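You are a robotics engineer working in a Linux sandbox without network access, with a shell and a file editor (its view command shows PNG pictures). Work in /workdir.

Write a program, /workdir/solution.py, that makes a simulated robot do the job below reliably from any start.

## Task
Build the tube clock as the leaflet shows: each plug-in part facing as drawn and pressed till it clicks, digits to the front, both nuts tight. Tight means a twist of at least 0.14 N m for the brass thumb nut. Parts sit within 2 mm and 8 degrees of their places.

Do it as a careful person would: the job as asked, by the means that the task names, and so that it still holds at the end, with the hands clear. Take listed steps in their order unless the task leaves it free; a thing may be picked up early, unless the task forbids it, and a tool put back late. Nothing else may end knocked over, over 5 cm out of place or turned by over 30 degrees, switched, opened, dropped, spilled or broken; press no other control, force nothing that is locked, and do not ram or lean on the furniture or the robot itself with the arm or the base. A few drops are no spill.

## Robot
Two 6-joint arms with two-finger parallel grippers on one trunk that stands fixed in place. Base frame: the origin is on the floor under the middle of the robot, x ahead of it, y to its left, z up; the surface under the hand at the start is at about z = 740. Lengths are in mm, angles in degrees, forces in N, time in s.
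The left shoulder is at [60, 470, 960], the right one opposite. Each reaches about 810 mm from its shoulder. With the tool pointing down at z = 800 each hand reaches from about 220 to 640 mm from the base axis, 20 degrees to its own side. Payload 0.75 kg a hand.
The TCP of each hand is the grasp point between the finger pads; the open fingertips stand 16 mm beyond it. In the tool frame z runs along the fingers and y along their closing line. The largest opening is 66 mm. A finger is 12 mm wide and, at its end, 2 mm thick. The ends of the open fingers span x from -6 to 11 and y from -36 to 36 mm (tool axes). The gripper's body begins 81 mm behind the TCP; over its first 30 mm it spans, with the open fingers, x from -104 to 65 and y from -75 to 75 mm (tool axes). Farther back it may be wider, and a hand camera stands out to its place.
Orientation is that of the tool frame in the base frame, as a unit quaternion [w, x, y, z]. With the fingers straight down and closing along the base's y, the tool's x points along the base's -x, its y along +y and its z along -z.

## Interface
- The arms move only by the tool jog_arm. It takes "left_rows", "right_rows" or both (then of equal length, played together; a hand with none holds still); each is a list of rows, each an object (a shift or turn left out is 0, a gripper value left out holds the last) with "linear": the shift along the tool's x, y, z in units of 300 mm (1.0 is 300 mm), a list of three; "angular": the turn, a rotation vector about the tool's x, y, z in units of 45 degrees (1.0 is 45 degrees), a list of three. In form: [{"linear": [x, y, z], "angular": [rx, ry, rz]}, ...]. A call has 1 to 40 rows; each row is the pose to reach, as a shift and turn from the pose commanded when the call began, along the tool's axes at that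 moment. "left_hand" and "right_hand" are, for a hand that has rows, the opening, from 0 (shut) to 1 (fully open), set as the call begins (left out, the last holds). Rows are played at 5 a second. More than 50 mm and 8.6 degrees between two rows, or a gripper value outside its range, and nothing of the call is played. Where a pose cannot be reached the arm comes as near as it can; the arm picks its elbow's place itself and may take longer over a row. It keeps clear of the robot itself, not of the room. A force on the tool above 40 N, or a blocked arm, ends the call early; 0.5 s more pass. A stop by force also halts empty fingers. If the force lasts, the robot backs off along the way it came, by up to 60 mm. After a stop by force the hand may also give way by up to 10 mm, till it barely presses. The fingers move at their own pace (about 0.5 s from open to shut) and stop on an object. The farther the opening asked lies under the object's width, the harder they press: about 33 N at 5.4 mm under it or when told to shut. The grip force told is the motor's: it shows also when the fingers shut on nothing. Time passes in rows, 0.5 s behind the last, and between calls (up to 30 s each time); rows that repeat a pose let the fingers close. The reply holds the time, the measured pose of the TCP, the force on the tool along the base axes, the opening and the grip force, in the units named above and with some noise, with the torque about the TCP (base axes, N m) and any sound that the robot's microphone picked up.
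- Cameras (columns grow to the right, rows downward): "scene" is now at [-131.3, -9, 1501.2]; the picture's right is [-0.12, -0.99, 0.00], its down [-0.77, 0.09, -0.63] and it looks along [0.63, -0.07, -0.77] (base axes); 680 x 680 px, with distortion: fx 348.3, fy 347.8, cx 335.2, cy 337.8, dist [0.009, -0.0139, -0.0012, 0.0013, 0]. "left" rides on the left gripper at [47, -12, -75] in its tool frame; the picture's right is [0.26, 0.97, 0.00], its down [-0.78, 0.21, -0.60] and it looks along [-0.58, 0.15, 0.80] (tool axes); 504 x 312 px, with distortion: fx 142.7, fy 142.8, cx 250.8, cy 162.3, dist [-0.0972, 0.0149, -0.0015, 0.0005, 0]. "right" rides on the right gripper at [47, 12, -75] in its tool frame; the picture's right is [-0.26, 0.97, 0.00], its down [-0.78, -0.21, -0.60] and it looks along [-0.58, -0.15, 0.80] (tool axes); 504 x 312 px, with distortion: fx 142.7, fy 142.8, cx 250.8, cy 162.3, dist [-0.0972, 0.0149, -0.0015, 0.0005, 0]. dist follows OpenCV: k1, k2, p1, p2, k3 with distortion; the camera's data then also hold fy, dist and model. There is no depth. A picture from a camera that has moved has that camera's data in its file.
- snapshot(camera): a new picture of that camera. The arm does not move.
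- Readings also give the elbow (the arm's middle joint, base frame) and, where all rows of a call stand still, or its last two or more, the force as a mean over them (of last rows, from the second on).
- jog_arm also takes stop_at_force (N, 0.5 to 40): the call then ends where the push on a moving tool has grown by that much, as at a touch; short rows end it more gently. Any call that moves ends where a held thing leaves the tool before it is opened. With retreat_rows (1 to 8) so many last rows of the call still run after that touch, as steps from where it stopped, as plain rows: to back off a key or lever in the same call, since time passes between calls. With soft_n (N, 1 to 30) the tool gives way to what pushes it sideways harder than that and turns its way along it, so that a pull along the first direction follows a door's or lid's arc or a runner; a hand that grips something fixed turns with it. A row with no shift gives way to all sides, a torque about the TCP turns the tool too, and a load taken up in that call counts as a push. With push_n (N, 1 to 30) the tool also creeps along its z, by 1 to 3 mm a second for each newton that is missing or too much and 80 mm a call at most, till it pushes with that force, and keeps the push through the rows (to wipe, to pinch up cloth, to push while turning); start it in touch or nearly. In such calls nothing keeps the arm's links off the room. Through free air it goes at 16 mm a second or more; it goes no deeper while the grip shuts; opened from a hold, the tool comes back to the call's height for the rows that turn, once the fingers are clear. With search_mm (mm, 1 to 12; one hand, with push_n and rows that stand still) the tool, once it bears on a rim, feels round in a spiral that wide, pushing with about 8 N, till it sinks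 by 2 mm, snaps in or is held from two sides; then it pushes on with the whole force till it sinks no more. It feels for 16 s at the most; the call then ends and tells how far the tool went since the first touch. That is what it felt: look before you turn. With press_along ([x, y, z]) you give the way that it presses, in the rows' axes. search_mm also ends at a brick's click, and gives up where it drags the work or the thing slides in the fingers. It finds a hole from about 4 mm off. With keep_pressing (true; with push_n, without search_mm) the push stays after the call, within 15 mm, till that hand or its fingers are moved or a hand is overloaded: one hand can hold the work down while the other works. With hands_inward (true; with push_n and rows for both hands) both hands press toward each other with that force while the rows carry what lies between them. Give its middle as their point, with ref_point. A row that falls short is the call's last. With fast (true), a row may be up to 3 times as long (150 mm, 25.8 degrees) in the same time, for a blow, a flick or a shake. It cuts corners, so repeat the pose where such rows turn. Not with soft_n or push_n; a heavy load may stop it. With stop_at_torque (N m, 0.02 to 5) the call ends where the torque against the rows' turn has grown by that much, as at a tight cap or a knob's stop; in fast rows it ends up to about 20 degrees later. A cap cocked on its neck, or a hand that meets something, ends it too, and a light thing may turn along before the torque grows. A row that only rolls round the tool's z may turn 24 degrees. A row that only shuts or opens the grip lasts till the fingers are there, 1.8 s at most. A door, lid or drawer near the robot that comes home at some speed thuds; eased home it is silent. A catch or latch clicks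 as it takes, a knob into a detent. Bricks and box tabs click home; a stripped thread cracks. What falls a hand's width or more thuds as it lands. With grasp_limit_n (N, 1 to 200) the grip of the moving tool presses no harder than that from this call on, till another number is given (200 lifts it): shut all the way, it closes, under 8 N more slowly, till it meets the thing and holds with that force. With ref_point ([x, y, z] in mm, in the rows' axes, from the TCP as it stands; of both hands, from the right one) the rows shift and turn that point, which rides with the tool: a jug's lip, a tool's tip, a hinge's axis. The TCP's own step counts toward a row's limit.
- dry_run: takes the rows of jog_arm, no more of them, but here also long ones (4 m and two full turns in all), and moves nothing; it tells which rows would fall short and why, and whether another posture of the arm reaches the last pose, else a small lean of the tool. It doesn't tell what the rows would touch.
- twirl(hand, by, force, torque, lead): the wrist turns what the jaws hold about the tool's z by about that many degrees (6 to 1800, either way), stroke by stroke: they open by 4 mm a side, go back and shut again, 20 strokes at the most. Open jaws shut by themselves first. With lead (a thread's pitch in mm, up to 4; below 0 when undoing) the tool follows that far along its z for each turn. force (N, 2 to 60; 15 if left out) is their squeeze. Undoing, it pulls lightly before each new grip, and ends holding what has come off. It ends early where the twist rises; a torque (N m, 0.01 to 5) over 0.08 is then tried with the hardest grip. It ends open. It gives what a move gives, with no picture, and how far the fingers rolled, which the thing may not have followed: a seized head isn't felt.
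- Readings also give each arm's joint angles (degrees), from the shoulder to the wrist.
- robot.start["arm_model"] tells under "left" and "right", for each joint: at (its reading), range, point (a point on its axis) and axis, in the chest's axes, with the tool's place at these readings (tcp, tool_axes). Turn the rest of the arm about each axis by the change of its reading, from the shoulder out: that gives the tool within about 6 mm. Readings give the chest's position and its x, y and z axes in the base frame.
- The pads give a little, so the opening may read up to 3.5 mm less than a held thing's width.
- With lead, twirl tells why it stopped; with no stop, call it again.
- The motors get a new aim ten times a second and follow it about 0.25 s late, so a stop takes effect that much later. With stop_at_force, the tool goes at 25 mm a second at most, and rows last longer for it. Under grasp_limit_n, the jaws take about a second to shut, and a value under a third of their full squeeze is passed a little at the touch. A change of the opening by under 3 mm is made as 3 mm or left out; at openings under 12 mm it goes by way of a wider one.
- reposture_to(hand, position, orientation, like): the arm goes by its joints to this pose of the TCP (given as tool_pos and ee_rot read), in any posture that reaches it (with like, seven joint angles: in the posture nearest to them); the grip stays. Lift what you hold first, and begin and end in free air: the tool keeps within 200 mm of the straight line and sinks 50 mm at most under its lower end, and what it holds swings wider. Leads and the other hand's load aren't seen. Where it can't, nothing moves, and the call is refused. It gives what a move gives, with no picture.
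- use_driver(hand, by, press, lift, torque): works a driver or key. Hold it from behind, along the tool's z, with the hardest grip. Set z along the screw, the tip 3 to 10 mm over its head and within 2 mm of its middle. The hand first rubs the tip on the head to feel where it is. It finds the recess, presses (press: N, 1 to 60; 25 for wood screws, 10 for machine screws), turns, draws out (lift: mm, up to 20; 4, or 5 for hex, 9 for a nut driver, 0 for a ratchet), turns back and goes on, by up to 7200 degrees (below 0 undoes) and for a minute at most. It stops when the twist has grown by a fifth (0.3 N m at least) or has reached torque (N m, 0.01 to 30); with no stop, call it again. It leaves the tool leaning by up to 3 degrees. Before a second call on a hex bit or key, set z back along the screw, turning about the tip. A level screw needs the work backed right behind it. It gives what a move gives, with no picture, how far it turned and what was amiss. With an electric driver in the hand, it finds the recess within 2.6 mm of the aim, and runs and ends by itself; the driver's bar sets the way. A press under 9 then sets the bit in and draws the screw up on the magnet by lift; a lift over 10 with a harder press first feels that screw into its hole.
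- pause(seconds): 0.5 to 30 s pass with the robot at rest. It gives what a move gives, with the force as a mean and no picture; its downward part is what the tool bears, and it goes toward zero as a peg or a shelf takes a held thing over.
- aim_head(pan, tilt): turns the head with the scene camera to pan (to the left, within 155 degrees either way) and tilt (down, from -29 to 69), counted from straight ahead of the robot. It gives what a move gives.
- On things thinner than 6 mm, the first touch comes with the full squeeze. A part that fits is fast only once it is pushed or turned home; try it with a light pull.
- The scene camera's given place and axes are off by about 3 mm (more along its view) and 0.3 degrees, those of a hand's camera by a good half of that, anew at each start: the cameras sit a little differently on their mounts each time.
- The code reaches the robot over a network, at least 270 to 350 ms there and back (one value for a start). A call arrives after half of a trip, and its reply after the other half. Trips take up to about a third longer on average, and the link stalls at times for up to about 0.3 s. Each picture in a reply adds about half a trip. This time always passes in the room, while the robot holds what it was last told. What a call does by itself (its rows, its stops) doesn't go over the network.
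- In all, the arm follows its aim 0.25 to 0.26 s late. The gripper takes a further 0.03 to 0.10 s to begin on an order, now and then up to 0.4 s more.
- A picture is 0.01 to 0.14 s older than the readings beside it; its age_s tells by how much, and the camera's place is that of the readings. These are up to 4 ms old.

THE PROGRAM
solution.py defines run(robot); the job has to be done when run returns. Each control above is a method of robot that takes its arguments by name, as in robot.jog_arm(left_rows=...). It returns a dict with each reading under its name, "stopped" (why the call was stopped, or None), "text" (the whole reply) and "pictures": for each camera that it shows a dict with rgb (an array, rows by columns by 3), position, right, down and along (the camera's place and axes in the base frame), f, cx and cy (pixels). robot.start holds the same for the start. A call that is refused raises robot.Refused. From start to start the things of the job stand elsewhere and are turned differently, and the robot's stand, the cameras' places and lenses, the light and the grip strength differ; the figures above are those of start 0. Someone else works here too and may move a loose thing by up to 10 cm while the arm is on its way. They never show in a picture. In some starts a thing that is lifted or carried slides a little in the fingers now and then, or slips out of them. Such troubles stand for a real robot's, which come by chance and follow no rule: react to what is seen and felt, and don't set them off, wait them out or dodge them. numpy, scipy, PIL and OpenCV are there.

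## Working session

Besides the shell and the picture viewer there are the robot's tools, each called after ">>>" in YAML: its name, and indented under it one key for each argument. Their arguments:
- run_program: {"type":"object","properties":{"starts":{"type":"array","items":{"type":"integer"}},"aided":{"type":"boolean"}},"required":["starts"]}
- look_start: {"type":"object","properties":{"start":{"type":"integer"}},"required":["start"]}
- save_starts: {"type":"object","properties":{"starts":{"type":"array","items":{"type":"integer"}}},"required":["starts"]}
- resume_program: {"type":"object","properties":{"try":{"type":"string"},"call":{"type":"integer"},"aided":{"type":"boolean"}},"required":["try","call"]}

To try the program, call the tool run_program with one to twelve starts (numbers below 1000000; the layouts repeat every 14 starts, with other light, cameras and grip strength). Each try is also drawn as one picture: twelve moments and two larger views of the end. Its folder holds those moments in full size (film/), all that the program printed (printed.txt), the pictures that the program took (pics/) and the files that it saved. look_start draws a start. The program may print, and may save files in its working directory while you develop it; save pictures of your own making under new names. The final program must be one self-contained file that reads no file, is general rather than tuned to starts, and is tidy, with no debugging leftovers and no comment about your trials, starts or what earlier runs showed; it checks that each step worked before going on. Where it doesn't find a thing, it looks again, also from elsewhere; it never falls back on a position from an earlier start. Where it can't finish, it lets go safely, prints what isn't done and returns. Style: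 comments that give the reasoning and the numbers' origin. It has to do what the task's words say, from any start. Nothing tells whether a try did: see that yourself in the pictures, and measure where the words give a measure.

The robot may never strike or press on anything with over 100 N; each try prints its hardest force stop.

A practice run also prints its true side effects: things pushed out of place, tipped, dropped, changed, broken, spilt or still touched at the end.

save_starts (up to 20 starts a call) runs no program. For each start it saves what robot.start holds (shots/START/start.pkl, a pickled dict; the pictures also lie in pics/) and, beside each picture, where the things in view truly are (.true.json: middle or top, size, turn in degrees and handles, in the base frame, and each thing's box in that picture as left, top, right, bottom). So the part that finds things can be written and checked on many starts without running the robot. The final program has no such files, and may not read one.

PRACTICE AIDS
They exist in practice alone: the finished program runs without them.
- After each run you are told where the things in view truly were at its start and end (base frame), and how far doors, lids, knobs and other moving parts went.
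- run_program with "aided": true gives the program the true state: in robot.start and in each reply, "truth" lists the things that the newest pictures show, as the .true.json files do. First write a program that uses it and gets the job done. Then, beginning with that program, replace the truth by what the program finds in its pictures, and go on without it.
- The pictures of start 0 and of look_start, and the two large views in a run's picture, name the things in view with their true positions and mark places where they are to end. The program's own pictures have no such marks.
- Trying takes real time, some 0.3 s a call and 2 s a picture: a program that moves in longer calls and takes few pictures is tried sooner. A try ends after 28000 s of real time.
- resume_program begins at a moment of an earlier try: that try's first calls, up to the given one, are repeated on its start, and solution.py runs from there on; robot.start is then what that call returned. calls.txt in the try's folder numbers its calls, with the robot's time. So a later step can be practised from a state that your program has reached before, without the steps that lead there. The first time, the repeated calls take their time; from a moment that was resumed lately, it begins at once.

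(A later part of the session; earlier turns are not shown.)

```bash
cd /workdir; cat src/30_things.py src/40_look.py
```

```text
PAINTS = {
    "walnut": (105, 72, 55), "board": (58, 82, 62), "ring": (235, 230, 220), "ring wall": (150, 160, 150),
    "black": (38, 38, 40), "red": (165, 55, 45), "blue": (50, 80, 165), "yellow": (235, 200, 50),
    "silver": (205, 205, 205), "brass": (185, 145, 50), "gold": (205, 165, 70), "pads": (85, 100, 62),
    "hole": (15, 15, 15), "beech": (215, 180, 130), "navy": (30, 35, 80), "white": (235, 235, 235),
    "lead": (220, 215, 205), "legs": (110, 110, 110), "print": (90, 90, 90), "grey": (60, 60, 62),
    "walnut rim": (105, 72, 55), "orange": (190, 105, 50), "mica": (200, 190, 175),
    "stripe": (230, 220, 200), "screen": (50, 48, 52), "disc": (130, 125, 115), "copper": (190, 105, 55),
    "glass": (150, 125, 95), "shade": (45, 38, 28), "bore": (120, 90, 55), "smoke": (125, 120, 125),
}

FINGER = [np.array(points, float) for points in (
    [(0, 0, 17), (9, 0.4, 18), (9.1, 2.5, 16), (16.4, 18, -20), (13, 3, -26), (22, 25, -44),
     (20, 5.5, -69), (-25, 35, -55), (-28, 8.5, -71)],
    [(20, 11.5, -33), (24, 8, -42), (22, 9, -56), (14, 33, -33), (26, 33, -44), (22.5, 28, -56),
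     (-20, 10, -60), (-18, 34, -71)],
    [(-2, 30, -52), (17, 29, -52), (14, 12, -85), (14, 34, -87), (-30, 12, -85), (-30, 45, -85),
     (-27, 10, -55)])]
FINGER_EDGES = [(np.array([(-3.2, 0.84, 10), (-14.0, 3.78, -20)]), (-1, 0)),
                (np.array([(9.94, 4.24, 12), (13.97, 12.92, -8)]), (0, -1))]


TABLE = 740.0
# How far a thing that stands on the table may be from its height and from upright (mm and degrees).
ON_TABLE = (0.5, 0.1, 0.1)
BOARD, SOCKET_RIM, RING_TOP, STUD_TOP = 16.7, 20.2, 24.0, 52.2
RING_Y, ROW_Y, STUD_X, STUD_Y = -14.0, 17.05, 98.0, 4.0
RINGS = (-74.0, -48.0, -13.0, 13.0, 48.0, 74.0)


def base_model():
    solids = [Solid((0, 0, 109.5, 34.55), 1.9, 13.8, "walnut rim", "walnut"),
              Solid((0, 0, 108.6, 33.65), 13.8, 14.4, "walnut", "walnut rim"), Solid((0, 0, 105, 30.8), 14.4, BOARD, "board")]
    for x in RINGS:
        at = (x, RING_Y)
        solids += [Solid((*at, 11.95), RING_TOP - 0.3, RING_TOP, "ring", holes=[(*at, 10.1)]),
                   Solid((*at, 11.95), BOARD, RING_TOP - 0.3, "ring", "ring wall", [(*at, 10.1)], "ring"),
                   Solid((*at, 10.2), BOARD, 22.5, "lead", "ring wall", [(*at, 8.5)]),
                   Solid((*at, 5.8), BOARD, BOARD + 0.1, "pads", holes=[(*at, 4.2)])]
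    for x, inside, paint in ((-55, (18.65, 8.45), "black"), (-2, (15.7, 9.65), "red"),
                             (40, (10.7, 9.65), "blue"), (70, (6.75,), "black")):
        solids.append(Solid((x, ROW_Y, *np.add(inside, 1.6)), BOARD, SOCKET_RIM, paint, holes=[(x, ROW_Y, *inside)]))
    solids += [Solid(mark, BOARD, BOARD + 0.1, paint) for mark, paint in (
        ((-69, ROW_Y, 2.8), "white"), ((-8.9, ROW_Y, 6.2, 6.2), "yellow"), ((37.6, ROW_Y, 6.2), "silver"))]
    for side in (1, -1):
        stud = (side * STUD_X, STUD_Y, 2.1)
        solids += [Solid(stud, BOARD, 43, "brass"), Solid(stud, 43, STUD_TOP, "gold")]
    return solids


BASE = base_model()
CHIP = [Solid((0, 0, 18, 6.7), 1.7, 7.9, "black"), Solid((0, 0, 18, 7.85), 0.2, 5.2, "legs", holes=[(0, 0, 30, 6.65)]),
        Solid((-14.8, 0, 2.55), 7.9, 8, "white"), Solid((3.15, 0, 11.9, 2.3), 7.9, 8, "print")]
RED = [Solid((0, 0, 15, 9), 0, 5, "black"), Solid((0, 0, 15, 9), 5, 6.9, "red"),
       Solid((-7.25, 0, 6.3, 6.45), 6.9, 14.6, "yellow"), Solid((8.1, 0, 4.4), 6.9, 15.7, "navy"),
       Solid((8.1, 0, 3.85), 15.7, 15.8, "silver")]
BLUE = [Solid((0, 0, 10, 9), 0, 5.2, "black"), Solid((0, 0, 10, 9), 5.2, 7, "blue"),
        Solid((-2.55, 0, 6.3), 7, 10.9, "silver"), Solid((7.4, 0, 1.85, 4.8), 7, 9.3, "grey")]
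BUZZER = [Solid((0, 0, 6), 0, 11.9, "black"), Solid((0, 0, 5.5), 11.9, 12, "white")]
SLEEVE = [Solid((0, 0, 7), 0, 19, "grey", "black", [(0, 0, 3.1)], "hole"), Solid((0, 0, 3.2), 0, 3, "hole")]
NUT = [Solid((0, 0, 10.4), 3.5, 12.3, "brass"), Solid((0, 0, 7), 0.1, 3.5, "brass"),
       Solid((0, 0, 2.6), 12.3, 12.4, "hole"), Solid((0, 0, 3.3), 0, 0.1, "hole")]
PLATE = [Solid((0, 0, 108, 29), 0, 2.8, "gold", holes=[(x, RING_Y, 10.5) for x in RINGS]
               + [(side * STUD_X, STUD_Y, 2.55) for side in (1, -1)])]
RESTING_PLATE = PLATE + [Solid((0, 0, 104, 26), -1, -0.1, "shade")] + [
    Solid((side * 74, RING_Y, 6, 12), -1, 0, "beech") for side in (1, -1)]

TUBE = [Solid((0, 0, 8.9), 11, 19.1, "glass", "black"), Solid((0, -8.9, 1.35, 0.2), 11, 18.7, "stripe"),
        Solid((0, 0, 7.7), 23.5, 24.1, "disc"), Solid((0, 2.4, 6.35, 0.4), 25.7, 53.4, "screen"),
        Solid((0, 33.8, 5.05), 1.5, 2.3, "copper", holes=[(0, 33.8, 4.55)], frame=pose(axes=turn(X * 90))),
        Solid((0, 44.5, 4.0), 1.5, 2.3, "copper", holes=[(0, 44.5, 3.5)], frame=pose(axes=turn(X * 90))),
        Solid((0, 0, 7.6), 54.2, 54.8, "mica")]
LOOSE_TUBE = [Solid((0, 0, 8.9), 0, 11, "black")] + TUBE
# A tube on its side may have any side up, so its model is the same all round.
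LYING_TUBE = [Solid((0, 0, 8.9), 0, 19.1, "black"), Solid((0, 0, 7.5), 19.1, 25, "smoke"), Solid((0, 0, 5.5), 25, 55, "legs")]
GLASS = Solid((0, 0, 9.5), 20, 66, "glass")
TABLE_GREY = 145.0
HOLES = [(x, y) for y in (-26, 26) for x in (-46, 0, 46)]
RACK_FLOOR, RACK_TOP = 5.0, 16.0
RACK = [Solid((0, 0, 68, 46), RACK_FLOOR, RACK_TOP, "beech", holes=[(x, y, 9.5) for x, y in HOLES], inner="bore"),
        Solid((0, 0, 68, 46), 0, RACK_FLOOR, "bore", "beech")]
TUBE_SKETCH = [TUBE[0], Solid((0, 0, 5), 24, 54, "screen"), TUBE[-1]]
FULL_RACK = RACK + [solid.moved(x, y, RACK_FLOOR) for x, y in HOLES for solid in TUBE_SKETCH]


class Kind:
    """A kind of thing.  size is (half length, half width, height) or (radius, height); it is sought at
    turns step apart, looks the same after period, and lies rest above the table."""

    def __init__(self, name, solids, size, step=360, period=360, rest=0.0, sketch=None, part=None):
        self.name, self.solids, self.size, self.rest = name, solids, size, rest
        self.part, self.fallen = part or name, part is not None
        self.turns, self.sketch = np.arange(0, period, step), sketch or solids
        self.large, self.round = size[0] > 30, step == 360
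        # The points of its foot that must meet their places, and the model of what shows of it in a hand or rack.
        self.feet = np.array([(side * STUD_X, STUD_Y, 0) for side in (1, -1)] if self.large else [(0, 0, 0)])
        self.visible = TUBE if name == "tube" else solids
        # The merit that a close view of it has at the least; glass and a shiny rim fit their models less well.
        self.merit = {"fallen tube": 0.47, "fallen nut": 0.35}.get(name, 0.55)

    def toppled(self, roll, spin=0, step=20):
        """The part rolled over about x, as a kind of its own.  On its side, its top points along -y."""
        axes = turn(X * roll) @ turn(Z * spin)
        length, width, height = np.abs(axes) @ (self.size[0], self.size[-2], self.size[-1] / 2)
        solids = [solid.placed(pose(Z * height, axes) @ pose(-Z * self.size[-1] / 2)) for solid in self.solids]
        if roll == 180:
            return Kind("upturned " + self.name, solids, self.size, 360 / len(self.turns), part=self.name)
        return Kind("fallen " + self.name, solids, (length, width, 2 * height), step, part=self.name)


KINDS = {kind.name: kind for kind in (
    Kind("base", BASE, (110, 35, 17), 6, sketch=BASE[:3] + BASE[3:27:4] + BASE[31:34]),
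    Kind("rack", FULL_RACK, (68, 46, 17), 10, 180), Kind("plate", PLATE, (108, 29, 3), 6, rest=12.0, sketch=RESTING_PLATE),
    Kind("chip", CHIP, (18, 8, 8), 18), Kind("red module", RED, (15, 9, 16), 20),
    Kind("blue module", BLUE, (10, 9, 11), 30), Kind("buzzer", BUZZER, (6, 12)), Kind("sleeve", SLEEVE, (7, 19)),
    Kind("nut", NUT, (10.5, 13)), Kind("tube", LOOSE_TUBE, (9.5, 67), 15))}
# The ways in which each small part can come to rest.  A sleeve is the same at both ends.
LIES = {name: [KINDS[name]] + [KINDS[name].toppled(*lie) for lie in lies] for name, lies in (
    ("chip", [(180,), (90, 0), (90, 180)]), ("red module", [(180,), (90, 0), (90, 180), (90, 90), (90, 270)]),
    ("blue module", [(180,), (90, 0), (90, 180), (90, 90), (90, 270)]), ("buzzer", [(180,), (90,)]),
    ("sleeve", [(90,)]), ("nut", [(180,), (90,)]))}
LIES["tube"] = [KINDS["tube"], Kind("tube", LYING_TUBE, KINDS["tube"].size).toppled(90, 0, 12)]

# Heights above the table of a seated part's foot, of the sockets' rims and of the studs' tops, as felt.
SEATED, RIM, STUD = 18.0, 21.0, 49.0
PLATE_SEAT, PLATE_TOP, NUT_SEAT, NUT_LOOSE = 36.5, 39.5, 39.6, 44.3
# The leaflet's steps in their order: what goes on, and its places on the base.
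STEPS = [("chip", [(-55, ROW_Y, SEATED)]), ("red module", [(-2, ROW_Y, SEATED)]),
         ("blue module", [(40, ROW_Y, SEATED)]), ("buzzer", [(70, ROW_Y, SEATED)]),
         ("sleeve", [(side * STUD_X, STUD_Y, SEATED) for side in (-1, 1)]), ("plate", [(0, -0.4, PLATE_SEAT)]),
         ("nut", [(side * STUD_X, STUD_Y, NUT_SEAT) for side in (-1, 1)]),
         ("tube", [(x, RING_Y, SEATED) for x in RINGS])]
PLUGS = [name for name, _ in STEPS[:4]]

def finger_points(points, opening, sign):
    return (points + (0, opening / 2, 0)) * (1, sign, 1)


def finger_mask(lens, mount, opening):
    """The pixels of a hand's picture that its own fingers and body fill."""
    mask = np.zeros((lens.height, lens.width), np.uint8)
    steps = np.linspace(0, 1, 6, endpoint=False)[:, None]
    for piece in FINGER:
        for sign in (1, -1):
            points = carry(inv(mount), finger_points(piece, opening, sign))
            points[:, 2] = np.maximum(points[:, 2], 2)
            flat = (points[:, :2] / points[:, 2:]).astype(np.float32)
            hull = points[cv2.convexHull(flat, returnPoints=False)[:, 0]][:, None]
            rim = (hull * (1 - steps) + np.roll(hull, -1, 0) * steps).reshape(-1, 3)
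            cv2.fillPoly(mask, [np.round(lens.pixels(rim) * 8).astype(np.int32)], 1, shift=3)
    mask[int(0.86 * lens.height):] = 1
    return grow(mask, 2)


def stencil(shot, solids, frame, soft):
    """The model as this picture would show it under even light: its window, its cover and its colours."""
    seen = inv(shot.camera) @ frame
    left, top, right, bottom = window = shot.lens.window(carry(seen, corners_of(solids)), 5)
    if min(right - left, bottom - top) < 6:
        return window, np.zeros((1, 1), np.float32), None
    label, _, faces = draw(solids, seen, shot.lens, window)
    colours = np.vstack([np.zeros((1, 3), np.float32), nominal(faces)])[label].mean(0)
    return window, (label > 0).mean(0, dtype=np.float32), blur(colours, np.hypot(soft, shot.lens.blur))


def sums(image, window, reach, weights):
    """The sum of the picture times the weights, for each shift of the window by up to reach rows and columns."""
    rows, columns = np.broadcast_to(np.ceil(reach).astype(int), 2)
    left, top, right, bottom = np.add(window, (-columns, -rows, columns, rows))
    height, width = image.shape[:2]
    part = cv2.copyMakeBorder(image[max(top, 0):bottom, max(left, 0):right], max(-top, 0), max(bottom - height, 0),
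                              max(-left, 0), max(right - width, 0), cv2.BORDER_CONSTANT)
    return cv2.matchTemplate(part, weights.astype(np.float32), cv2.TM_CCORR)


def best_shift(shot, frame, window, body, scores):
    """The best score, and the pose moved on its own level to where that was."""
    row, column = np.subtract(np.unravel_index(scores.argmax(), scores.shape), np.floor_divide(scores.shape, 2))
    rows, columns = np.nonzero(body)
    middle = np.array([window[0] + columns.mean(), window[1] + rows.mean()])
    before, after = shot.on_level([middle, middle + (column, row)], frame[2, 3] + 8)
    return float(scores.max()), shifted(frame, after - before)


def slide(shot, solids, frame, reach, soft=1.0):
    """Finds a thing by the pattern within its outline, up to reach pixels from frame."""
    window, body, colours = stencil(shot, solids, frame, soft)
    if body.sum() < 8:
        return 0.0, frame
    drawn = colours + (1 - blur(body, np.hypot(soft, shot.lens.blur)))[..., None] * shot.usual_colour(window)
    drawn = (drawn - Match.spread(drawn, body, 4 + soft)) * body[..., None]
    image, energy = shot.detail(soft)
    scale = np.sqrt((sums(energy, window, reach, body) + 20 * body.sum()) * (drawn ** 2).sum() + 1e-6)
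    return best_shift(shot, frame, window, body, sums(image, window, reach, drawn) / scale)


def spot(shot, solids, frame, reach, soft=0.6):
    """Finds a small thing by how it stands out from the table, up to reach pixels from frame.

    The score is the share of the contrast there that the model explains in its own colours.
    """
    window, body, colours = stencil(shot, solids, frame, soft)
    if body.sum() < 4:
        return 0.0, frame
    body = blur(body, np.hypot(soft, shot.lens.blur))
    near = np.minimum(8 * blur(body, 2.0), 1)
    free, ground, contrast, products = shot.contrast(np.sqrt(body.sum()), soft)

    def total(image, weights):
        return sums(image, window, reach, weights)

    # With the picture as ground * (1 - body) + gain * colours, all terms of the squared error are sums.
    energy = total(products[0], near)
    bare = energy + 2 * total(products[1], body) + total(products[2], body ** 2)
    overlap = total(contrast, colours) + total(ground, colours * body[..., None])
    own = total(free, (colours ** 2).sum(-1)) + 1e-3
    light = total(ground, np.dstack([near / 3] * 3)) / (total(free, near) + 1e-3) / TABLE_GREY
    gain = np.clip(overlap / own, 0.7 * light, 1.4 * light)
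    error = bare - 2 * gain * overlap + gain ** 2 * own
    return best_shift(shot, frame, window, body > 0.1, (energy - error) / (energy + 40 * near.sum()))


def from_above(shot, middle, span, grain):
    """A part of the table as a camera in the same place would show it looking straight down, grain mm to the pixel."""
    eye, corner = shot.camera[:3, 3], middle[:2] + span
    size = np.ceil(2 * np.asarray(span) / grain).astype(int)
    lens = Lens({"rgb": np.empty(size), "f": (eye[2] - TABLE) / grain,
                 "cx": (corner[1] - eye[1]) / grain, "cy": (corner[0] - eye[0]) / grain})
    camera = pose(eye, np.array([-Y, -X, -Z]).T)
    at = shot.pixels(carry(camera, np.dstack([lens.flat, np.ones(size)]))).astype(np.float32)
    hidden = cv2.remap(shot.hidden.astype(np.uint8), at, None, cv2.INTER_NEAREST, borderValue=1) > 0
    return Shot(cv2.remap(blur(shot.image, 0.7), at, None, cv2.INTER_LINEAR), lens, camera, hidden)


def standing_out(shot, middle):
    """By how many grey levels each spot of a small part's size differs from the table round it."""
    size = 18 * shot.lens.focus[0] / norm(middle - shot.camera[:3, 3])
    return blur(np.linalg.norm(shot.contrast(size, 0.6)[2], axis=-1), size / 4)


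def specks(shot, middle, span, fixtures=None):
    """Places on the table within span of middle where something small stands out, the plainest first.

    The parts stand out by 45 grey levels or more, and the table's grain by under 25.  fixtures is a picture of what
    stood out before and is no part.
    """
    strength = standing_out(shot, middle)
    rows, columns = np.nonzero((strength == cv2.dilate(strength, np.ones((5, 5)))) & (strength > 26))
    places, strength = shot.on_level(np.c_[columns, rows], TABLE + 6), strength[rows, columns]
    good = (carry(inv(shot.camera), places)[:, 2] > 0) & (np.abs(places - middle)[:, :2] < span).all(1)
    if fixtures is not None:
        good &= map_coordinates(fixtures.image, fixtures.pixels(places).T[::-1], order=1) < 0.6 * strength
    return places[good][np.argsort(-strength[good])] - Z * 6


def distinct(found, kind, count):
    """The best few of a list of (score, pose) that are not the same find twice."""
    best = []
    for score, frame in sorted(found, key=first_of, reverse=True):
        if len(best) < count and all(apart(frame, other) > max(14, kind.size[-2])
                                     or (kind.large and frame[:2, 0] @ other[:2, 0] < 0) for _, other in best):
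            best.append((score, frame))
    return best


def search_large(shot, kind, sketch, middle, span):
    """The likeliest poses of a large thing within span (x and y) of middle, at any turn, as (score, pose)."""
    above, found = from_above(shot, middle, np.add(span, 120), 3.5), []
    # Tall things lean away from the camera, so the model is drawn anew for each 320 mm of the table's width.
    strips = int(span[1] / 160) + 1
    for y in middle[1] + span[1] * ((2 * np.arange(strips) + 1) / strips - 1):
        reach = np.array([span[0], span[1] / strips]) / 3.5
        found += [slide(above, sketch, level(middle[0], y, TABLE + kind.rest, yaw), reach) for yaw in kind.turns]
    return distinct(found, kind, 3)


def search_small(shot, kind, places):
    """The likeliest poses of a small thing within 10 mm of these places, at any turn, as (score, pose)."""
    return distinct([spot(shot, kind.solids, level(*place, yaw), 10 * shot.lens.focus[0] / norm(place - shot.camera[:3, 3]))
                     for place in places for yaw in kind.turns], kind, 6)


def merit(match, solids):
    """How well a small thing fits, on the mean with free colours and with its own; 0 where it is far too bright or dark."""
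    plain = Match(match.shot, solids, match.frame, 1.2, stiff=1e5)
    if min(match.shown, plain.shown) < 0.3:
        return 0.0
    light = match.shot.usual_colour((0, 0, None, match.shot.lens.height * 2 // 3)).mean() / TABLE_GREY
    own = (plain.shares[..., 1:] @ nominal(plain.faces)).mean(-1).sum() / plain.body.sum()
    # Sheen adds up to 70 grey levels, also to what is black.
    return (match.score + plain.score) / 2 if 0.3 < plain.gain / light < 1.6 + 70 / own else 0.0


def recognise(shot, kind, frame, span, turns, known=True):
    """The best (merit, pose) of a small thing seen from near by, within span of frame and about at one of these turns.

    Near-square parts fit fairly well a quarter turn round, so each quarter is tried in full.  Sheen can make a dark
    part stand out less than the hand's shadow does, so a known pose is also tried as it is and by its pattern.
    """
    scale, quarters = shot.lens.focus[0] / norm(frame[:3, 3] - shot.camera[:3, 3]), {}
    for yaw in turns:
        found = spot(shot, kind.solids, frame @ level(0, 0, 0, yaw), span * scale)
        quarters.setdefault(round(yaw / 90) % 4, []).append(found)
    starts = [max(quarter, key=first_of)[1] for quarter in quarters.values()]
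    if known:
        patterns = [slide(shot, kind.solids, frame @ level(0, 0, 0, 90 * quarter), 8 * scale) for quarter in quarters]
        starts += [frame] + [found for _, found in sorted(patterns, key=first_of)[-2:]]
    matches = [fit(shot, kind.solids, start, (4, 4, *ON_TABLE, 0.01 if kind.round else 10), (2, 1, 0)) for start in starts]
    return max(((merit(match, kind.solids), upright(match.frame, frame[2, 3])) for match in matches), key=first_of)


def same_place(before, after, inside):
    """Whether the pattern that a picture has in the inside pixels lies within a pixel of there in a later one."""
    rows, columns = np.nonzero(inside)
    if len(rows) < 10:
        return False
    left, top, right, bottom = window = columns.min(), rows.min(), columns.max() + 1, rows.max() + 1
    first, second = (blur(np.log(image + 25), 0.6) - blur(np.log(image + 25), 2.6) for image in (before, after))
    weights = inside[top:bottom, left:right]
    pattern = (first[top:bottom, left:right] - first[inside].mean(0)) * weights[..., None]
    scale = np.sqrt(sums((second ** 2).sum(-1), window, 3, weights) * (pattern ** 2).sum() + 1e-6)
    scores = cv2.resize(sums(second, window, 3, pattern) / scale, None, fx=9, fy=9, interpolation=cv2.INTER_CUBIC)
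    shift = np.subtract(np.unravel_index(scores.argmax(), scores.shape), np.floor_divide(scores.shape, 2)) / 9
    return scores.max() > 0.3 and norm(shift) < 0.9


def stripe_angle(shot, frame):
    """How far round a mounted tube's foot its stripe lies from the front of frame; None where no stripe stands out.

    The foot shows from 5 mm up, where its ring ends, to where the plate's edge hides it, 15.4 mm before its axis.
    """
    eye, plate = (inv(frame) @ shot.camera)[:3, 3], PLATE_SEAT - SEATED
    angles = wrap(heading_of(eye) + 90) / 2 + np.arange(-50, 50.1, 0.5)
    x, y = 8.9 * np.sin(np.radians(angles)), -8.9 * np.cos(np.radians(angles))
    top = plate + (eye[2] - plate) * (y + 15.4) / (eye[1] + 15.4)
    at = shot.pixels(carry(frame, [np.c_[x, y, (top + 5) / 2 + up] for up in (-0.5, 0, 0.5, 1)])).transpose(2, 0, 1)[::-1]
    if map_coordinates(shot.hidden, at, order=0).any():
        return None
    # The plate's gold has little blue in it.  The stripe is 17 degrees wide, so each place is compared with those
    # 18 degrees to either side.
    row = blur(map_coordinates(shot.image[..., 2], at).mean(0)[None], 6)[0]
    rise = row[36:-36] - (row[:-72] + row[72:]) / 2
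    plain = rise[rise.argmax()] > 6 and row[36 + rise.argmax()] > max(row[rise.argmax()], row[72 + rise.argmax()]) + 3
    return float(angles[36 + rise.argmax()]) if plain else None


def find_mount(lens, grey, mount):
    """Shifts a camera's mount until the open fingers' straight edges fall where the picture shows them."""
    grey, given = blur(grey, 0.7), mount
    for reach in (7, 4, 2.5):
        steps, rows, misses = np.arange(-reach, reach, 0.1), [np.eye(3) * 0.2], [0.2 * gap(given, mount)[:3]]
        for (tip, root), outside in FINGER_EDGES:
            for sign in (1, -1):
                points = finger_points(np.linspace(tip, root, 14), WIDEST, sign)
                at, *others = (lens.pixels(carry(inv(shifted(mount, by)), points)) for by in (0 * X, X, Y, Z))
                across = (at[-1] - at[0])[::-1] * (1, -1) / norm(at[-1] - at[0])
                across *= np.sign(across @ (np.multiply(outside, (sign, 1))))
                spots = at[:, None] + steps[:, None] * across
                beyond, before = (map_coordinates(grey, (spots + k * across).T[::-1]).T for k in (0.7, -0.7))
                rise = beyond - before
                found = (rise.max(1) > 8) & (rise.argmax(1) % (len(steps) - 1) > 0)
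                if found.sum() > 5:
                    for half in np.array_split(np.flatnonzero(found), 2):
                        rows.append([[(other - at)[half].mean(0) @ across for other in others]])
                        misses.append([np.median(steps[rise.argmax(1)[half]])])
        mount = shifted(mount, np.linalg.lstsq(np.vstack(rows), np.concatenate(misses), rcond=None)[0])
    return mount
```

```bash
cd /workdir; cat src/50_arm.py src/55_room.py src/60_calib.py
```

```text
# ----------------------------------------------------------------------------
# The arms.
# ----------------------------------------------------------------------------

# Link lengths as robot.start["arm_model"] gives them.
UPPER_ARM, FOREARM, HAND = np.array([59.55, 0.0, 300.0]), 300.0, 199.7
TOOL_DOWN = np.diag([-1.0, 1.0, -1.0])
WIDEST = 66.0
# The joints' ranges from the same model, less a few degrees; the wrist is kept bent, off its singular line.
LOWEST, HIGHEST = np.array([-120.0, -60, 14, -110, 6, -170]), np.array([120.0, 69, 150, 110, 122, 170])
# Friction: a joint stays put until its order leads by SLACK degrees, and then stops within SCATTER.
SLACK = np.array([0.11, 0.8, 0.32, 0.2, 0.12, 0.12])
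SCATTER = np.array([0.06, 0.07, 0.11, 0.1, 0.14, 0.14])
# N m for each degree by which an order leads its joint, from force readings against a fixed stop.
STIFFNESS = np.array([1.6, 4.6, 4.0, 1.0, 2.1, 0.25])
SHOULDER, WRIST = np.eye(6)[[1, 5]]


def quaternion_axes(quaternion):
    w, x, y, z = quaternion
    return Rotation.from_quat([x, y, z, w]).as_matrix()


def heading_vector(heading):
    return turn(Z * heading)[:, 0]


def heading_of(vector):
    return float(np.degrees(np.arctan2(vector[1], vector[0])))


def pointing(heading, lean=0.0, toward=None):
    """Tool axes with the camera on the near side as one looks along heading, and the fingers
    leaning from straight down toward that heading or another one."""
    way = heading_vector(heading if toward is None else toward)
    return turn(np.cross(way, Z) * lean) @ turn(Z * heading) @ TOOL_DOWN


def camera_pose(picture):
    left, _, right = np.linalg.svd(np.stack([picture["right"], picture["down"], picture["along"]], 1))
    return pose(picture["position"], left @ right)


class Kinematics:
    """An arm's six joints, counted about the base's z or y when all stand at 0."""

    def __init__(self, shoulder):
        self.shoulder = np.asarray(shoulder, float)

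    def chain(self, joints):
        """The tool's pose and its Jacobian (mm and degrees for a degree)."""
        axes, place, lines = np.eye(3), self.shoulder, []
        for angle, axis, link in zip(joints, (Z, Y, Y, Z, Y, Z), (0 * Z, UPPER_ARM, FOREARM * Z, 0 * Z, 0 * Z, HAND * Z)):
            lines.append((axes @ axis, place))
            axes = axes @ turn(axis * angle)
            place = place + axes @ link
        directions, points = np.array(lines).transpose(1, 0, 2)
        return pose(place, axes), np.c_[np.radians(np.cross(directions, place - points)), directions].T

    def forward(self, joints):
        return self.chain(joints)[0]

    def inverse(self, tool):
        """The joints for a pose with the elbow up and the wrist bent down, or None beyond reach."""
        wrist = tool[:3, 3] - HAND * tool[:3, 2] - self.shoulder
        out, far, upper = np.hypot(*wrist[:2]), norm(wrist), norm(UPPER_ARM)
        cosine = (upper ** 2 + far ** 2 - FOREARM ** 2) / (2 * upper * far)
        if abs(cosine) >= 1:
            return None
        waist = np.degrees(np.arctan2(wrist[1], wrist[0]))
        first = np.arctan2(out, wrist[2]) - np.arccos(cosine)
        second = np.degrees(np.arctan2(out - upper * np.sin(first), wrist[2] - upper * np.cos(first)))
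        shoulder = np.degrees(first - np.arctan2(UPPER_ARM[0], UPPER_ARM[2]))
        rest = (turn(Z * waist) @ turn(Y * second)).T @ tool[:3, :3]
        roll, bend, spin = np.degrees([np.arctan2(rest[1, 2], rest[0, 2]), np.arccos(np.clip(rest[2, 2], -1, 1)),
                                       np.arctan2(rest[2, 1], -rest[2, 0])])
        return np.array([waist, shoulder, second - shoulder, roll, bend, spin])


class Arm(Kinematics):
    """An arm with its camera.  Poses are those of the real fingers, not the ones that the motors tell."""

    def __init__(self, link, side):
        start = link.robot.start
        super().__init__(np.add(start["chest position"], start["arm_model"][side]["point"][1]))
        self.link, self.side = link, side
        self.signs = np.ones(6) if side == "right" else np.array([-1.0, 1, 1, -1, 1, -1])
        self.offsets, self.stand, self.bend = np.zeros(6), np.zeros(3), np.eye(4)
        self.read(start)
        self.order = self.joints.copy()
        self.sag, self.slack = np.zeros(6), SLACK.copy()
        self.unsure = np.array([np.diag([0.3, 0.2 * slack]) ** 2 for slack in SLACK])
        self.lens = Lens(start["pictures"][side])
        self.told_mount = inv(self.forward(self.joints)) @ camera_pose(start["pictures"][side])
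        self.mount = self.told_mount.copy()
        self.brightest = np.zeros((self.lens.height, self.lens.width), np.float32)
        self.views, self.parked = [], False
        # What the hand holds and by which grip, its pose in the tool's frame and the picture that told so,
        # whether it has met anything since, and whether the robot has told of its loss.
        self.held = self.grasp = self.hold = self.glimpse = None
        self.pushed = self.emptied = False
        link.arms.append(self)

    def read(self, reply):
        """The joint readings are rounded to 0.1 degrees, a millimetre at the tool; the pose sharpens them."""
        joints = np.delete(reply[self.side + "_joint angles"], 2) * self.signs
        told = pose(reply[self.side + "_tool_pos"], quaternion_axes(reply[self.side + "_ee_rot"]))
        tool, jacobian = self.chain(joints)
        weights = 1 / np.array([0.1, 0.1, 0.1, 0.05, 0.05, 0.05])
        rows = np.vstack([jacobian * weights[:, None], np.eye(6) / 0.04])
        self.joints = joints + np.linalg.lstsq(rows, np.r_[gap(told, tool) * weights, np.zeros(6)], rcond=None)[0]
        self.force = np.array(reply[self.side + "_wrist_force"], float)
        self.torque = np.array(reply[self.side + "_torque"], float)
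        self.opening = float(reply[self.side + "_opening"])

    def tool_at(self, joints):
        return shifted(self.forward(joints + self.offsets), self.stand) @ self.bend

    @property
    def tool(self):
        return self.tool_at(self.joints)

    def solve(self, tool):
        joints = self.inverse(shifted(tool, -self.stand) @ inv(self.bend))
        return None if joints is None else joints - self.offsets

    def joints_for(self, tool):
        joints = self.solve(tool)
        if joints is None:
            raise Trouble(f"a pose is beyond the {self.side} arm's reach")
        return joints

    def leeway(self, tool):
        """By how many degrees the joints stay inside their ranges at this pose; below 0 it is out of reach."""
        joints = self.solve(tool)
        return -90.0 if joints is None else float(np.minimum(joints - LOWEST, HIGHEST - joints).min())

    def outward(self, point):
        return heading_of(point - self.shoulder)

    def play(self, orders, **options):
        """Sends a list of joint orders as rows.  Gives the last reply."""
        steps, last, self.parked = [], self.order, False
        for order in orders:
            step = gap(self.forward(order), self.forward(last))
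            count = int(max(norm(step[:3]) / 44, norm(step[3:]) / 7.8)) + 1
            steps += [last + (order - last) * (k + 1) / count for k in range(count)]
            last = order
        for first in range(0, len(steps), 40):
            part, back = steps[first:first + 40], inv(self.forward(self.order))
            moves = [back @ self.forward(order) for order in part]
            rows = [{"linear": (move[:3, 3] / 300).tolist(), "angular": (turn_of(move) / 45).tolist()} for move in moves]
            reply = self.link.call("jog_arm", **{self.side + "_rows": rows}, **options)
            self.order = part[-1]
            # After a stop the robot takes the measured pose as its order.
            if reply["stopped"] or "out of reach" in reply["text"]:
                self.order = self.joints.copy()
                self.emptied = self.emptied or "left the tool" in str(reply["stopped"])
                reply["short"] = True
                break
        return reply

    def follow(self, path, hold=2, free=True, **options):
        """Takes the joints along a path, each led by its slack, and then eases them.

        Only a move through free air tells anything about sag and slack.
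        """
        orders, last, way = [], self.joints, np.zeros(6)
        start = self.joints
        for joints in path:
            moving = np.abs(joints - last) > SCATTER / 2
            way = np.where(moving, np.sign(joints - last), way)
            last = np.where(moving, joints, last)
            orders.append(joints + self.sag + way * self.slack)
        reply = self.play(orders + orders[-1:] * hold + [path[-1] + self.sag], **options)
        if "force on the tool" in str(reply["stopped"]):
            raise Trouble(f"the {self.side} hand has met something")
        if free and "short" not in reply:
            self.learn(path[-1] - self.joints, way, np.abs(path[-1] - start).max())
        return reply

    def learn(self, short, way, travel):
        """A Kalman step for each joint's sag and slack, from how far it fell short."""
        for k in range(6):
            self.unsure[k] += np.diag([0.015 + 0.01 * min(travel, 30), 0.001 * min(travel, 30)]) ** 2
            if way[k]:
                effect = np.array([1.0, way[k]])
                gain = self.unsure[k] @ effect / (effect @ self.unsure[k] @ effect + SCATTER[k] ** 2)
                self.sag[k] += gain[0] * short[k]
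                self.slack[k] = np.clip(self.slack[k] + gain[1] * short[k], SLACK[k] / 2, SLACK[k] * 2)
                self.unsure[k] -= np.outer(gain, effect @ self.unsure[k])

    def line(self, target, pace=30.0, first=None):
        """Joint positions along the straight way to a pose."""
        first = self.joints if first is None else first
        start, goal = self.tool_at(first), self.joints_for(target)
        spin = goal[5] - first[5]
        step = gap(target @ pose(axes=turn(-Z * spin)), start)
        count = int(max(norm(step[:3]) / pace, norm(step[3:]) / 5, abs(spin) / 6.5)) + 1
        path = []
        for k in range(1, count):
            joints = self.solve(nudged(start, step * k / count) @ pose(axes=turn(Z * spin * k / count)))
            even = first + (goal - first) * k / count
            if joints is None or (np.minimum(joints - LOWEST, HIGHEST - joints)[:5] < 0).any():
                joints = even
            joints[5] = even[5] + wrap(joints[5] - even[5])
            path.append(joints)
        return path + [goal]

    def move(self, *targets, pace=30.0, **options):
        path = [self.joints]
        for target in targets:
            path += self.line(target, pace, path[-1])
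        return self.follow(path[1:], **options)

    def settle(self, target, within=0.6, tries=4, height=0.5):
        """Moves to a pose again and again until the readings have the fingers there; height is that error's weight."""
        for _ in range(tries):
            miss = gap(target, self.tool)
            if norm(miss[:3] * (1, 1, height)) < within and norm(miss[3:]) < 0.7:
                break
            self.move(target, pace=12)

    def lead(self, force, torque=(0, 0, 0)):
        """By how much the orders must lead the joints for the tool to exert this force and torque."""
        jacobian = self.chain(self.joints)[1]
        return (np.degrees(force) @ jacobian[:3] / 1000 + np.asarray(torque) @ jacobian[3:]) / STIFFNESS

    def press(self, force, at=(0, 0, 0), rows=6, **options):
        """Builds up a force at a point of the tool.  A plain order to go down would push sideways too, half as hard."""
        lead = self.lead(force, np.cross(self.tool[:3, :3] @ at, force) / 1000)
        lead += np.clip(lead, -self.slack, self.slack) * 0.7
        start, end = self.order, self.joints + self.sag + lead
        ramp = [start + (end - start) * (k + 1) / rows for k in range(rows)]
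        return self.play(ramp + [end] * 3, **options)

    def dipped(self, joints, by):
        """The joints with the tool let down so far by the shoulder alone."""
        return joints + SHOULDER * by / -self.chain(joints)[1][2, 1]

    def dip(self, by):
        """Lets the tool down with only one joint moving, which strays half as far as a straight move does."""
        end = self.order + SHOULDER * (self.dipped(self.joints, by) + self.sag + self.slack - self.order)
        return self.play([self.order + (end - self.order) * share for share in (0.5, 0.7, 0.85, 1, 1, 1)])

    def ease(self):
        """Takes all push off the tool, so that it does not spring aside when it comes free."""
        rest = self.joints + self.sag
        return self.play([(self.order + rest) / 2] + [rest] * 3)

    def grip(self, opening, **options):
        return self.play([self.order] * 3, **{self.side + "_hand": opening / WIDEST}, **options)

    def look(self):
        picture = self.link.call("snapshot", camera=self.side)["pictures"][self.side]
        if self.opening > WIDEST - 0.5:
            self.brightest = np.maximum(self.brightest, picture["rgb"].mean(2, dtype=np.float32))
        return Shot(picture["rgb"], self.lens, self.tool @ self.mount, finger_mask(self.lens, self.mount, self.opening))


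class Link:
    """The way to the robot.  latched tells whether the last sound was a part clicking home, not one coming free."""

    def __init__(self, robot):
        self.robot, self.arms, self.latched = robot, [], False

    def call(self, name, **arguments):
        reply = getattr(self.robot, name)(**arguments)
        heard = str(reply.get("heard"))
        if "snap" in heard or "pop" in heard:
            self.latched = heard.rfind("snap") > heard.rfind("pop")
        if "left_tool_pos" in reply:
            for arm in self.arms:
                arm.read(reply)
        return reply

# ----------------------------------------------------------------------------
# Keeping clear.  The hand is a cloud of points and each thing an upright box.
# ----------------------------------------------------------------------------


def box_points(low, high, spacing):
    """Points on the faces of a box."""
    lines = [np.linspace(a, b, int((b - a) / spacing) + 2) for a, b in zip(low, high)]
    grid = np.stack(np.meshgrid(*lines), -1).reshape(-1, 3)
    return grid[((grid == low) | (grid == high)).any(1)]


# The body as the robot's description gives it, drawn on to the wrist, and the camera's housing.
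BODY_POINTS = np.vstack([box_points((-104, -75, -111), (65, 75, -81), 20), box_points((-50, -50, -230), (65, 50, -111), 30),
                         [(x, y, z) for x, z in ((31, -88), (47, -75), (63, -62), (77, -81)) for y in (-35, -12, 12, 35)]])
# One finger, from its 2 mm end back to the slide: the corners of its section at each depth.
FINGER_POINTS = np.array([(x, y, z) for z in (16, 12, 8, 3, -3, -10, -20, -32, -45, -60)
                          for x in np.linspace(-2 - 0.36 * (16 - z), 10 + 0.2 * (16 - z), 4)
                          for y in (0.1 * (16 - z), 2.5 + 0.44 * (16 - z))])


def hand_points(opening):
    return np.vstack([finger_points(FINGER_POINTS, opening, 1), finger_points(FINGER_POINTS, opening, -1), BODY_POINTS])


def room_around(points, boxes):
    """The least distance from points to boxes, each the pose of its foot and a size as in Kind."""
    least = np.inf
    for frame, size in boxes:
        at = np.abs(carry(inv(frame), points) - Z * size[-1] / 2)
        out = at - (*size[:2], size[2] / 2) if len(size) == 3 else np.c_[np.hypot(*at.T[:2]) - size[0], at[:, 2] - size[1] / 2]
        least = min(least, (np.linalg.norm(np.maximum(out, 0), axis=1) + np.minimum(out.max(1), 0)).min())
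    return float(least)


def room_ahead(points):
    """How far points are from the leaflets, which stand along the mats' far edge and lean back by some 20 degrees."""
    return float((690 + 0.35 * (points[:, 2] - TABLE) - points[:, 0]).min())


def raised(arm, tool, by):
    """The pose so much higher, drawn in toward the shoulder as far as the arm's reach asks."""
    for back in range(0, 200, 5):
        higher = shifted(tool, Z * by - heading_vector(arm.outward(tool[:3, 3])) * back)
        if arm.leeway(higher) > 0:
            return higher
    return tool


def travel(arm, target, boxes, load=None, margin=22.0):
    """Takes the hand to a pose by the lowest way that keeps it and its load (points in the tool's frame) clear.

    The margin is twice what the soft joints sag on a long move.
    """
    points = hand_points(arm.opening) if load is None else np.vstack([hand_points(arm.opening), load])

    def room(tool):
        cloud = carry(tool, points)
        return min(room_around(cloud, boxes), cloud[:, 2].min() - TABLE)

    start, best = arm.tool, None
    lower = min(start[2, 3], target[2, 3])
    for rise in range(0, 281, 20):
        ends = [raised(arm, tool, max(lower + rise - tool[2, 3], 0)) for tool in (start, target)]
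        least = min(room(arm.tool_at(joints)) for joints in [arm.solve(ends[0])] + arm.line(ends[1], 20, arm.solve(ends[0]))
                    if joints is not None)
        if best is None or least > best[0] + 1:
            best = least, ends
        if least > margin:
            break
    over_start, over_target = best[1]
    if norm(gap(over_start, start)) > 1:
        reply = arm.move(over_start, over_target)
    else:
        reply = arm.move(over_target)
    if norm(gap(over_target, target)) > 1 and not reply["stopped"]:
        reply = arm.move(target, pace=20)
    return reply


def view_pose(arm, point, distance, spin=0.0, lean=0.0, toward=0.0):
    """A tool pose that has the point in the free upper half of the hand's picture.

    spin and toward count from the line that leads out from the shoulder.  The tool leans out
    farther where the arm would not reach otherwise.
    """
    out = arm.outward(point)
    sight = np.array([-0.12, -np.sign(arm.mount[1, 3]) * 0.08, 1.0])
    for more in range(0, 60, 4):
        axes = turn(np.cross(heading_vector(out), Z) * more) @ pointing(out + spin, lean, out + toward)
        tool = pose(point - axes @ (sight * distance + arm.mount[:3, 3]), axes)
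        if arm.leeway(tool) > 2:
            return tool
    return None


def calibrate(arms, anchors):
    """Finds the joints' zero errors from views of the base, which stands flat on the table.

    Each view is (joints, the base as the camera saw it, its information matrix, the number of the
    place where the base stood).  anchors holds a guess (x, y, yaw) for each place; better ones come back.
    """
    arms = [arm for arm in arms if arm.views]
    count = 14 * len(arms)
    # The robot's description allows for some degrees at the joints, and 6 mm or so in the head camera's guess.
    doubts = np.r_[np.tile([1.5, 1.5, 1.5, 3, 3, 3, 1, 1, 1, 0.2, 0.2, 0.2, 4, 4], len(arms)), np.tile([6, 6, 1], len(anchors))]
    guess = np.r_[np.zeros(count), np.ravel(anchors)]
    floor = np.diag([0.4, 0.4, 0.4, 0.3, 0.3, 0.1]) ** 2
    views = [(arm, joints, seen, np.linalg.inv(np.linalg.cholesky(4 * np.linalg.inv(sure) + floor)), place)
             for arm in arms for joints, seen, sure, place in arm.views]

    def misses(scaled):
        values = guess + scaled * doubts
        for arm, own in zip(arms, values[:count].reshape(-1, 14)):
            arm.offsets, arm.bend, arm.stand = own[:6], pose(own[6:9], turn(own[9:12])), np.r_[own[12:], 0]
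        stood = [level(x, y, TABLE, yaw) for x, y, yaw in values[count:].reshape(-1, 3)]
        return np.concatenate([white @ gap(arm.tool_at(joints) @ arm.mount @ seen, stood[place])
                               for arm, joints, seen, white, place in views] + [scaled])

    scaled = least_squares(misses, np.zeros(len(guess)), loss="soft_l1", f_scale=2, max_nfev=15).x
    misses(scaled)
    return (guess + scaled * doubts)[count:].reshape(-1, 3)


def find_blur(shot, solids, frame):
    """Cameras differ in sharpness; this keeps the blur with which the drawing fits best."""
    scores = {}
    for shot.lens.blur in (0.45, 0.55, 0.65, 0.8, 1.0, 1.25):
        match = Match(shot, solids, frame)
        scores[shot.lens.blur] = ((match.image - match.drawn) ** 2 * match.weight[..., None]).sum() / match.weight.sum()
    shot.lens.blur = min(scores, key=scores.get)
```

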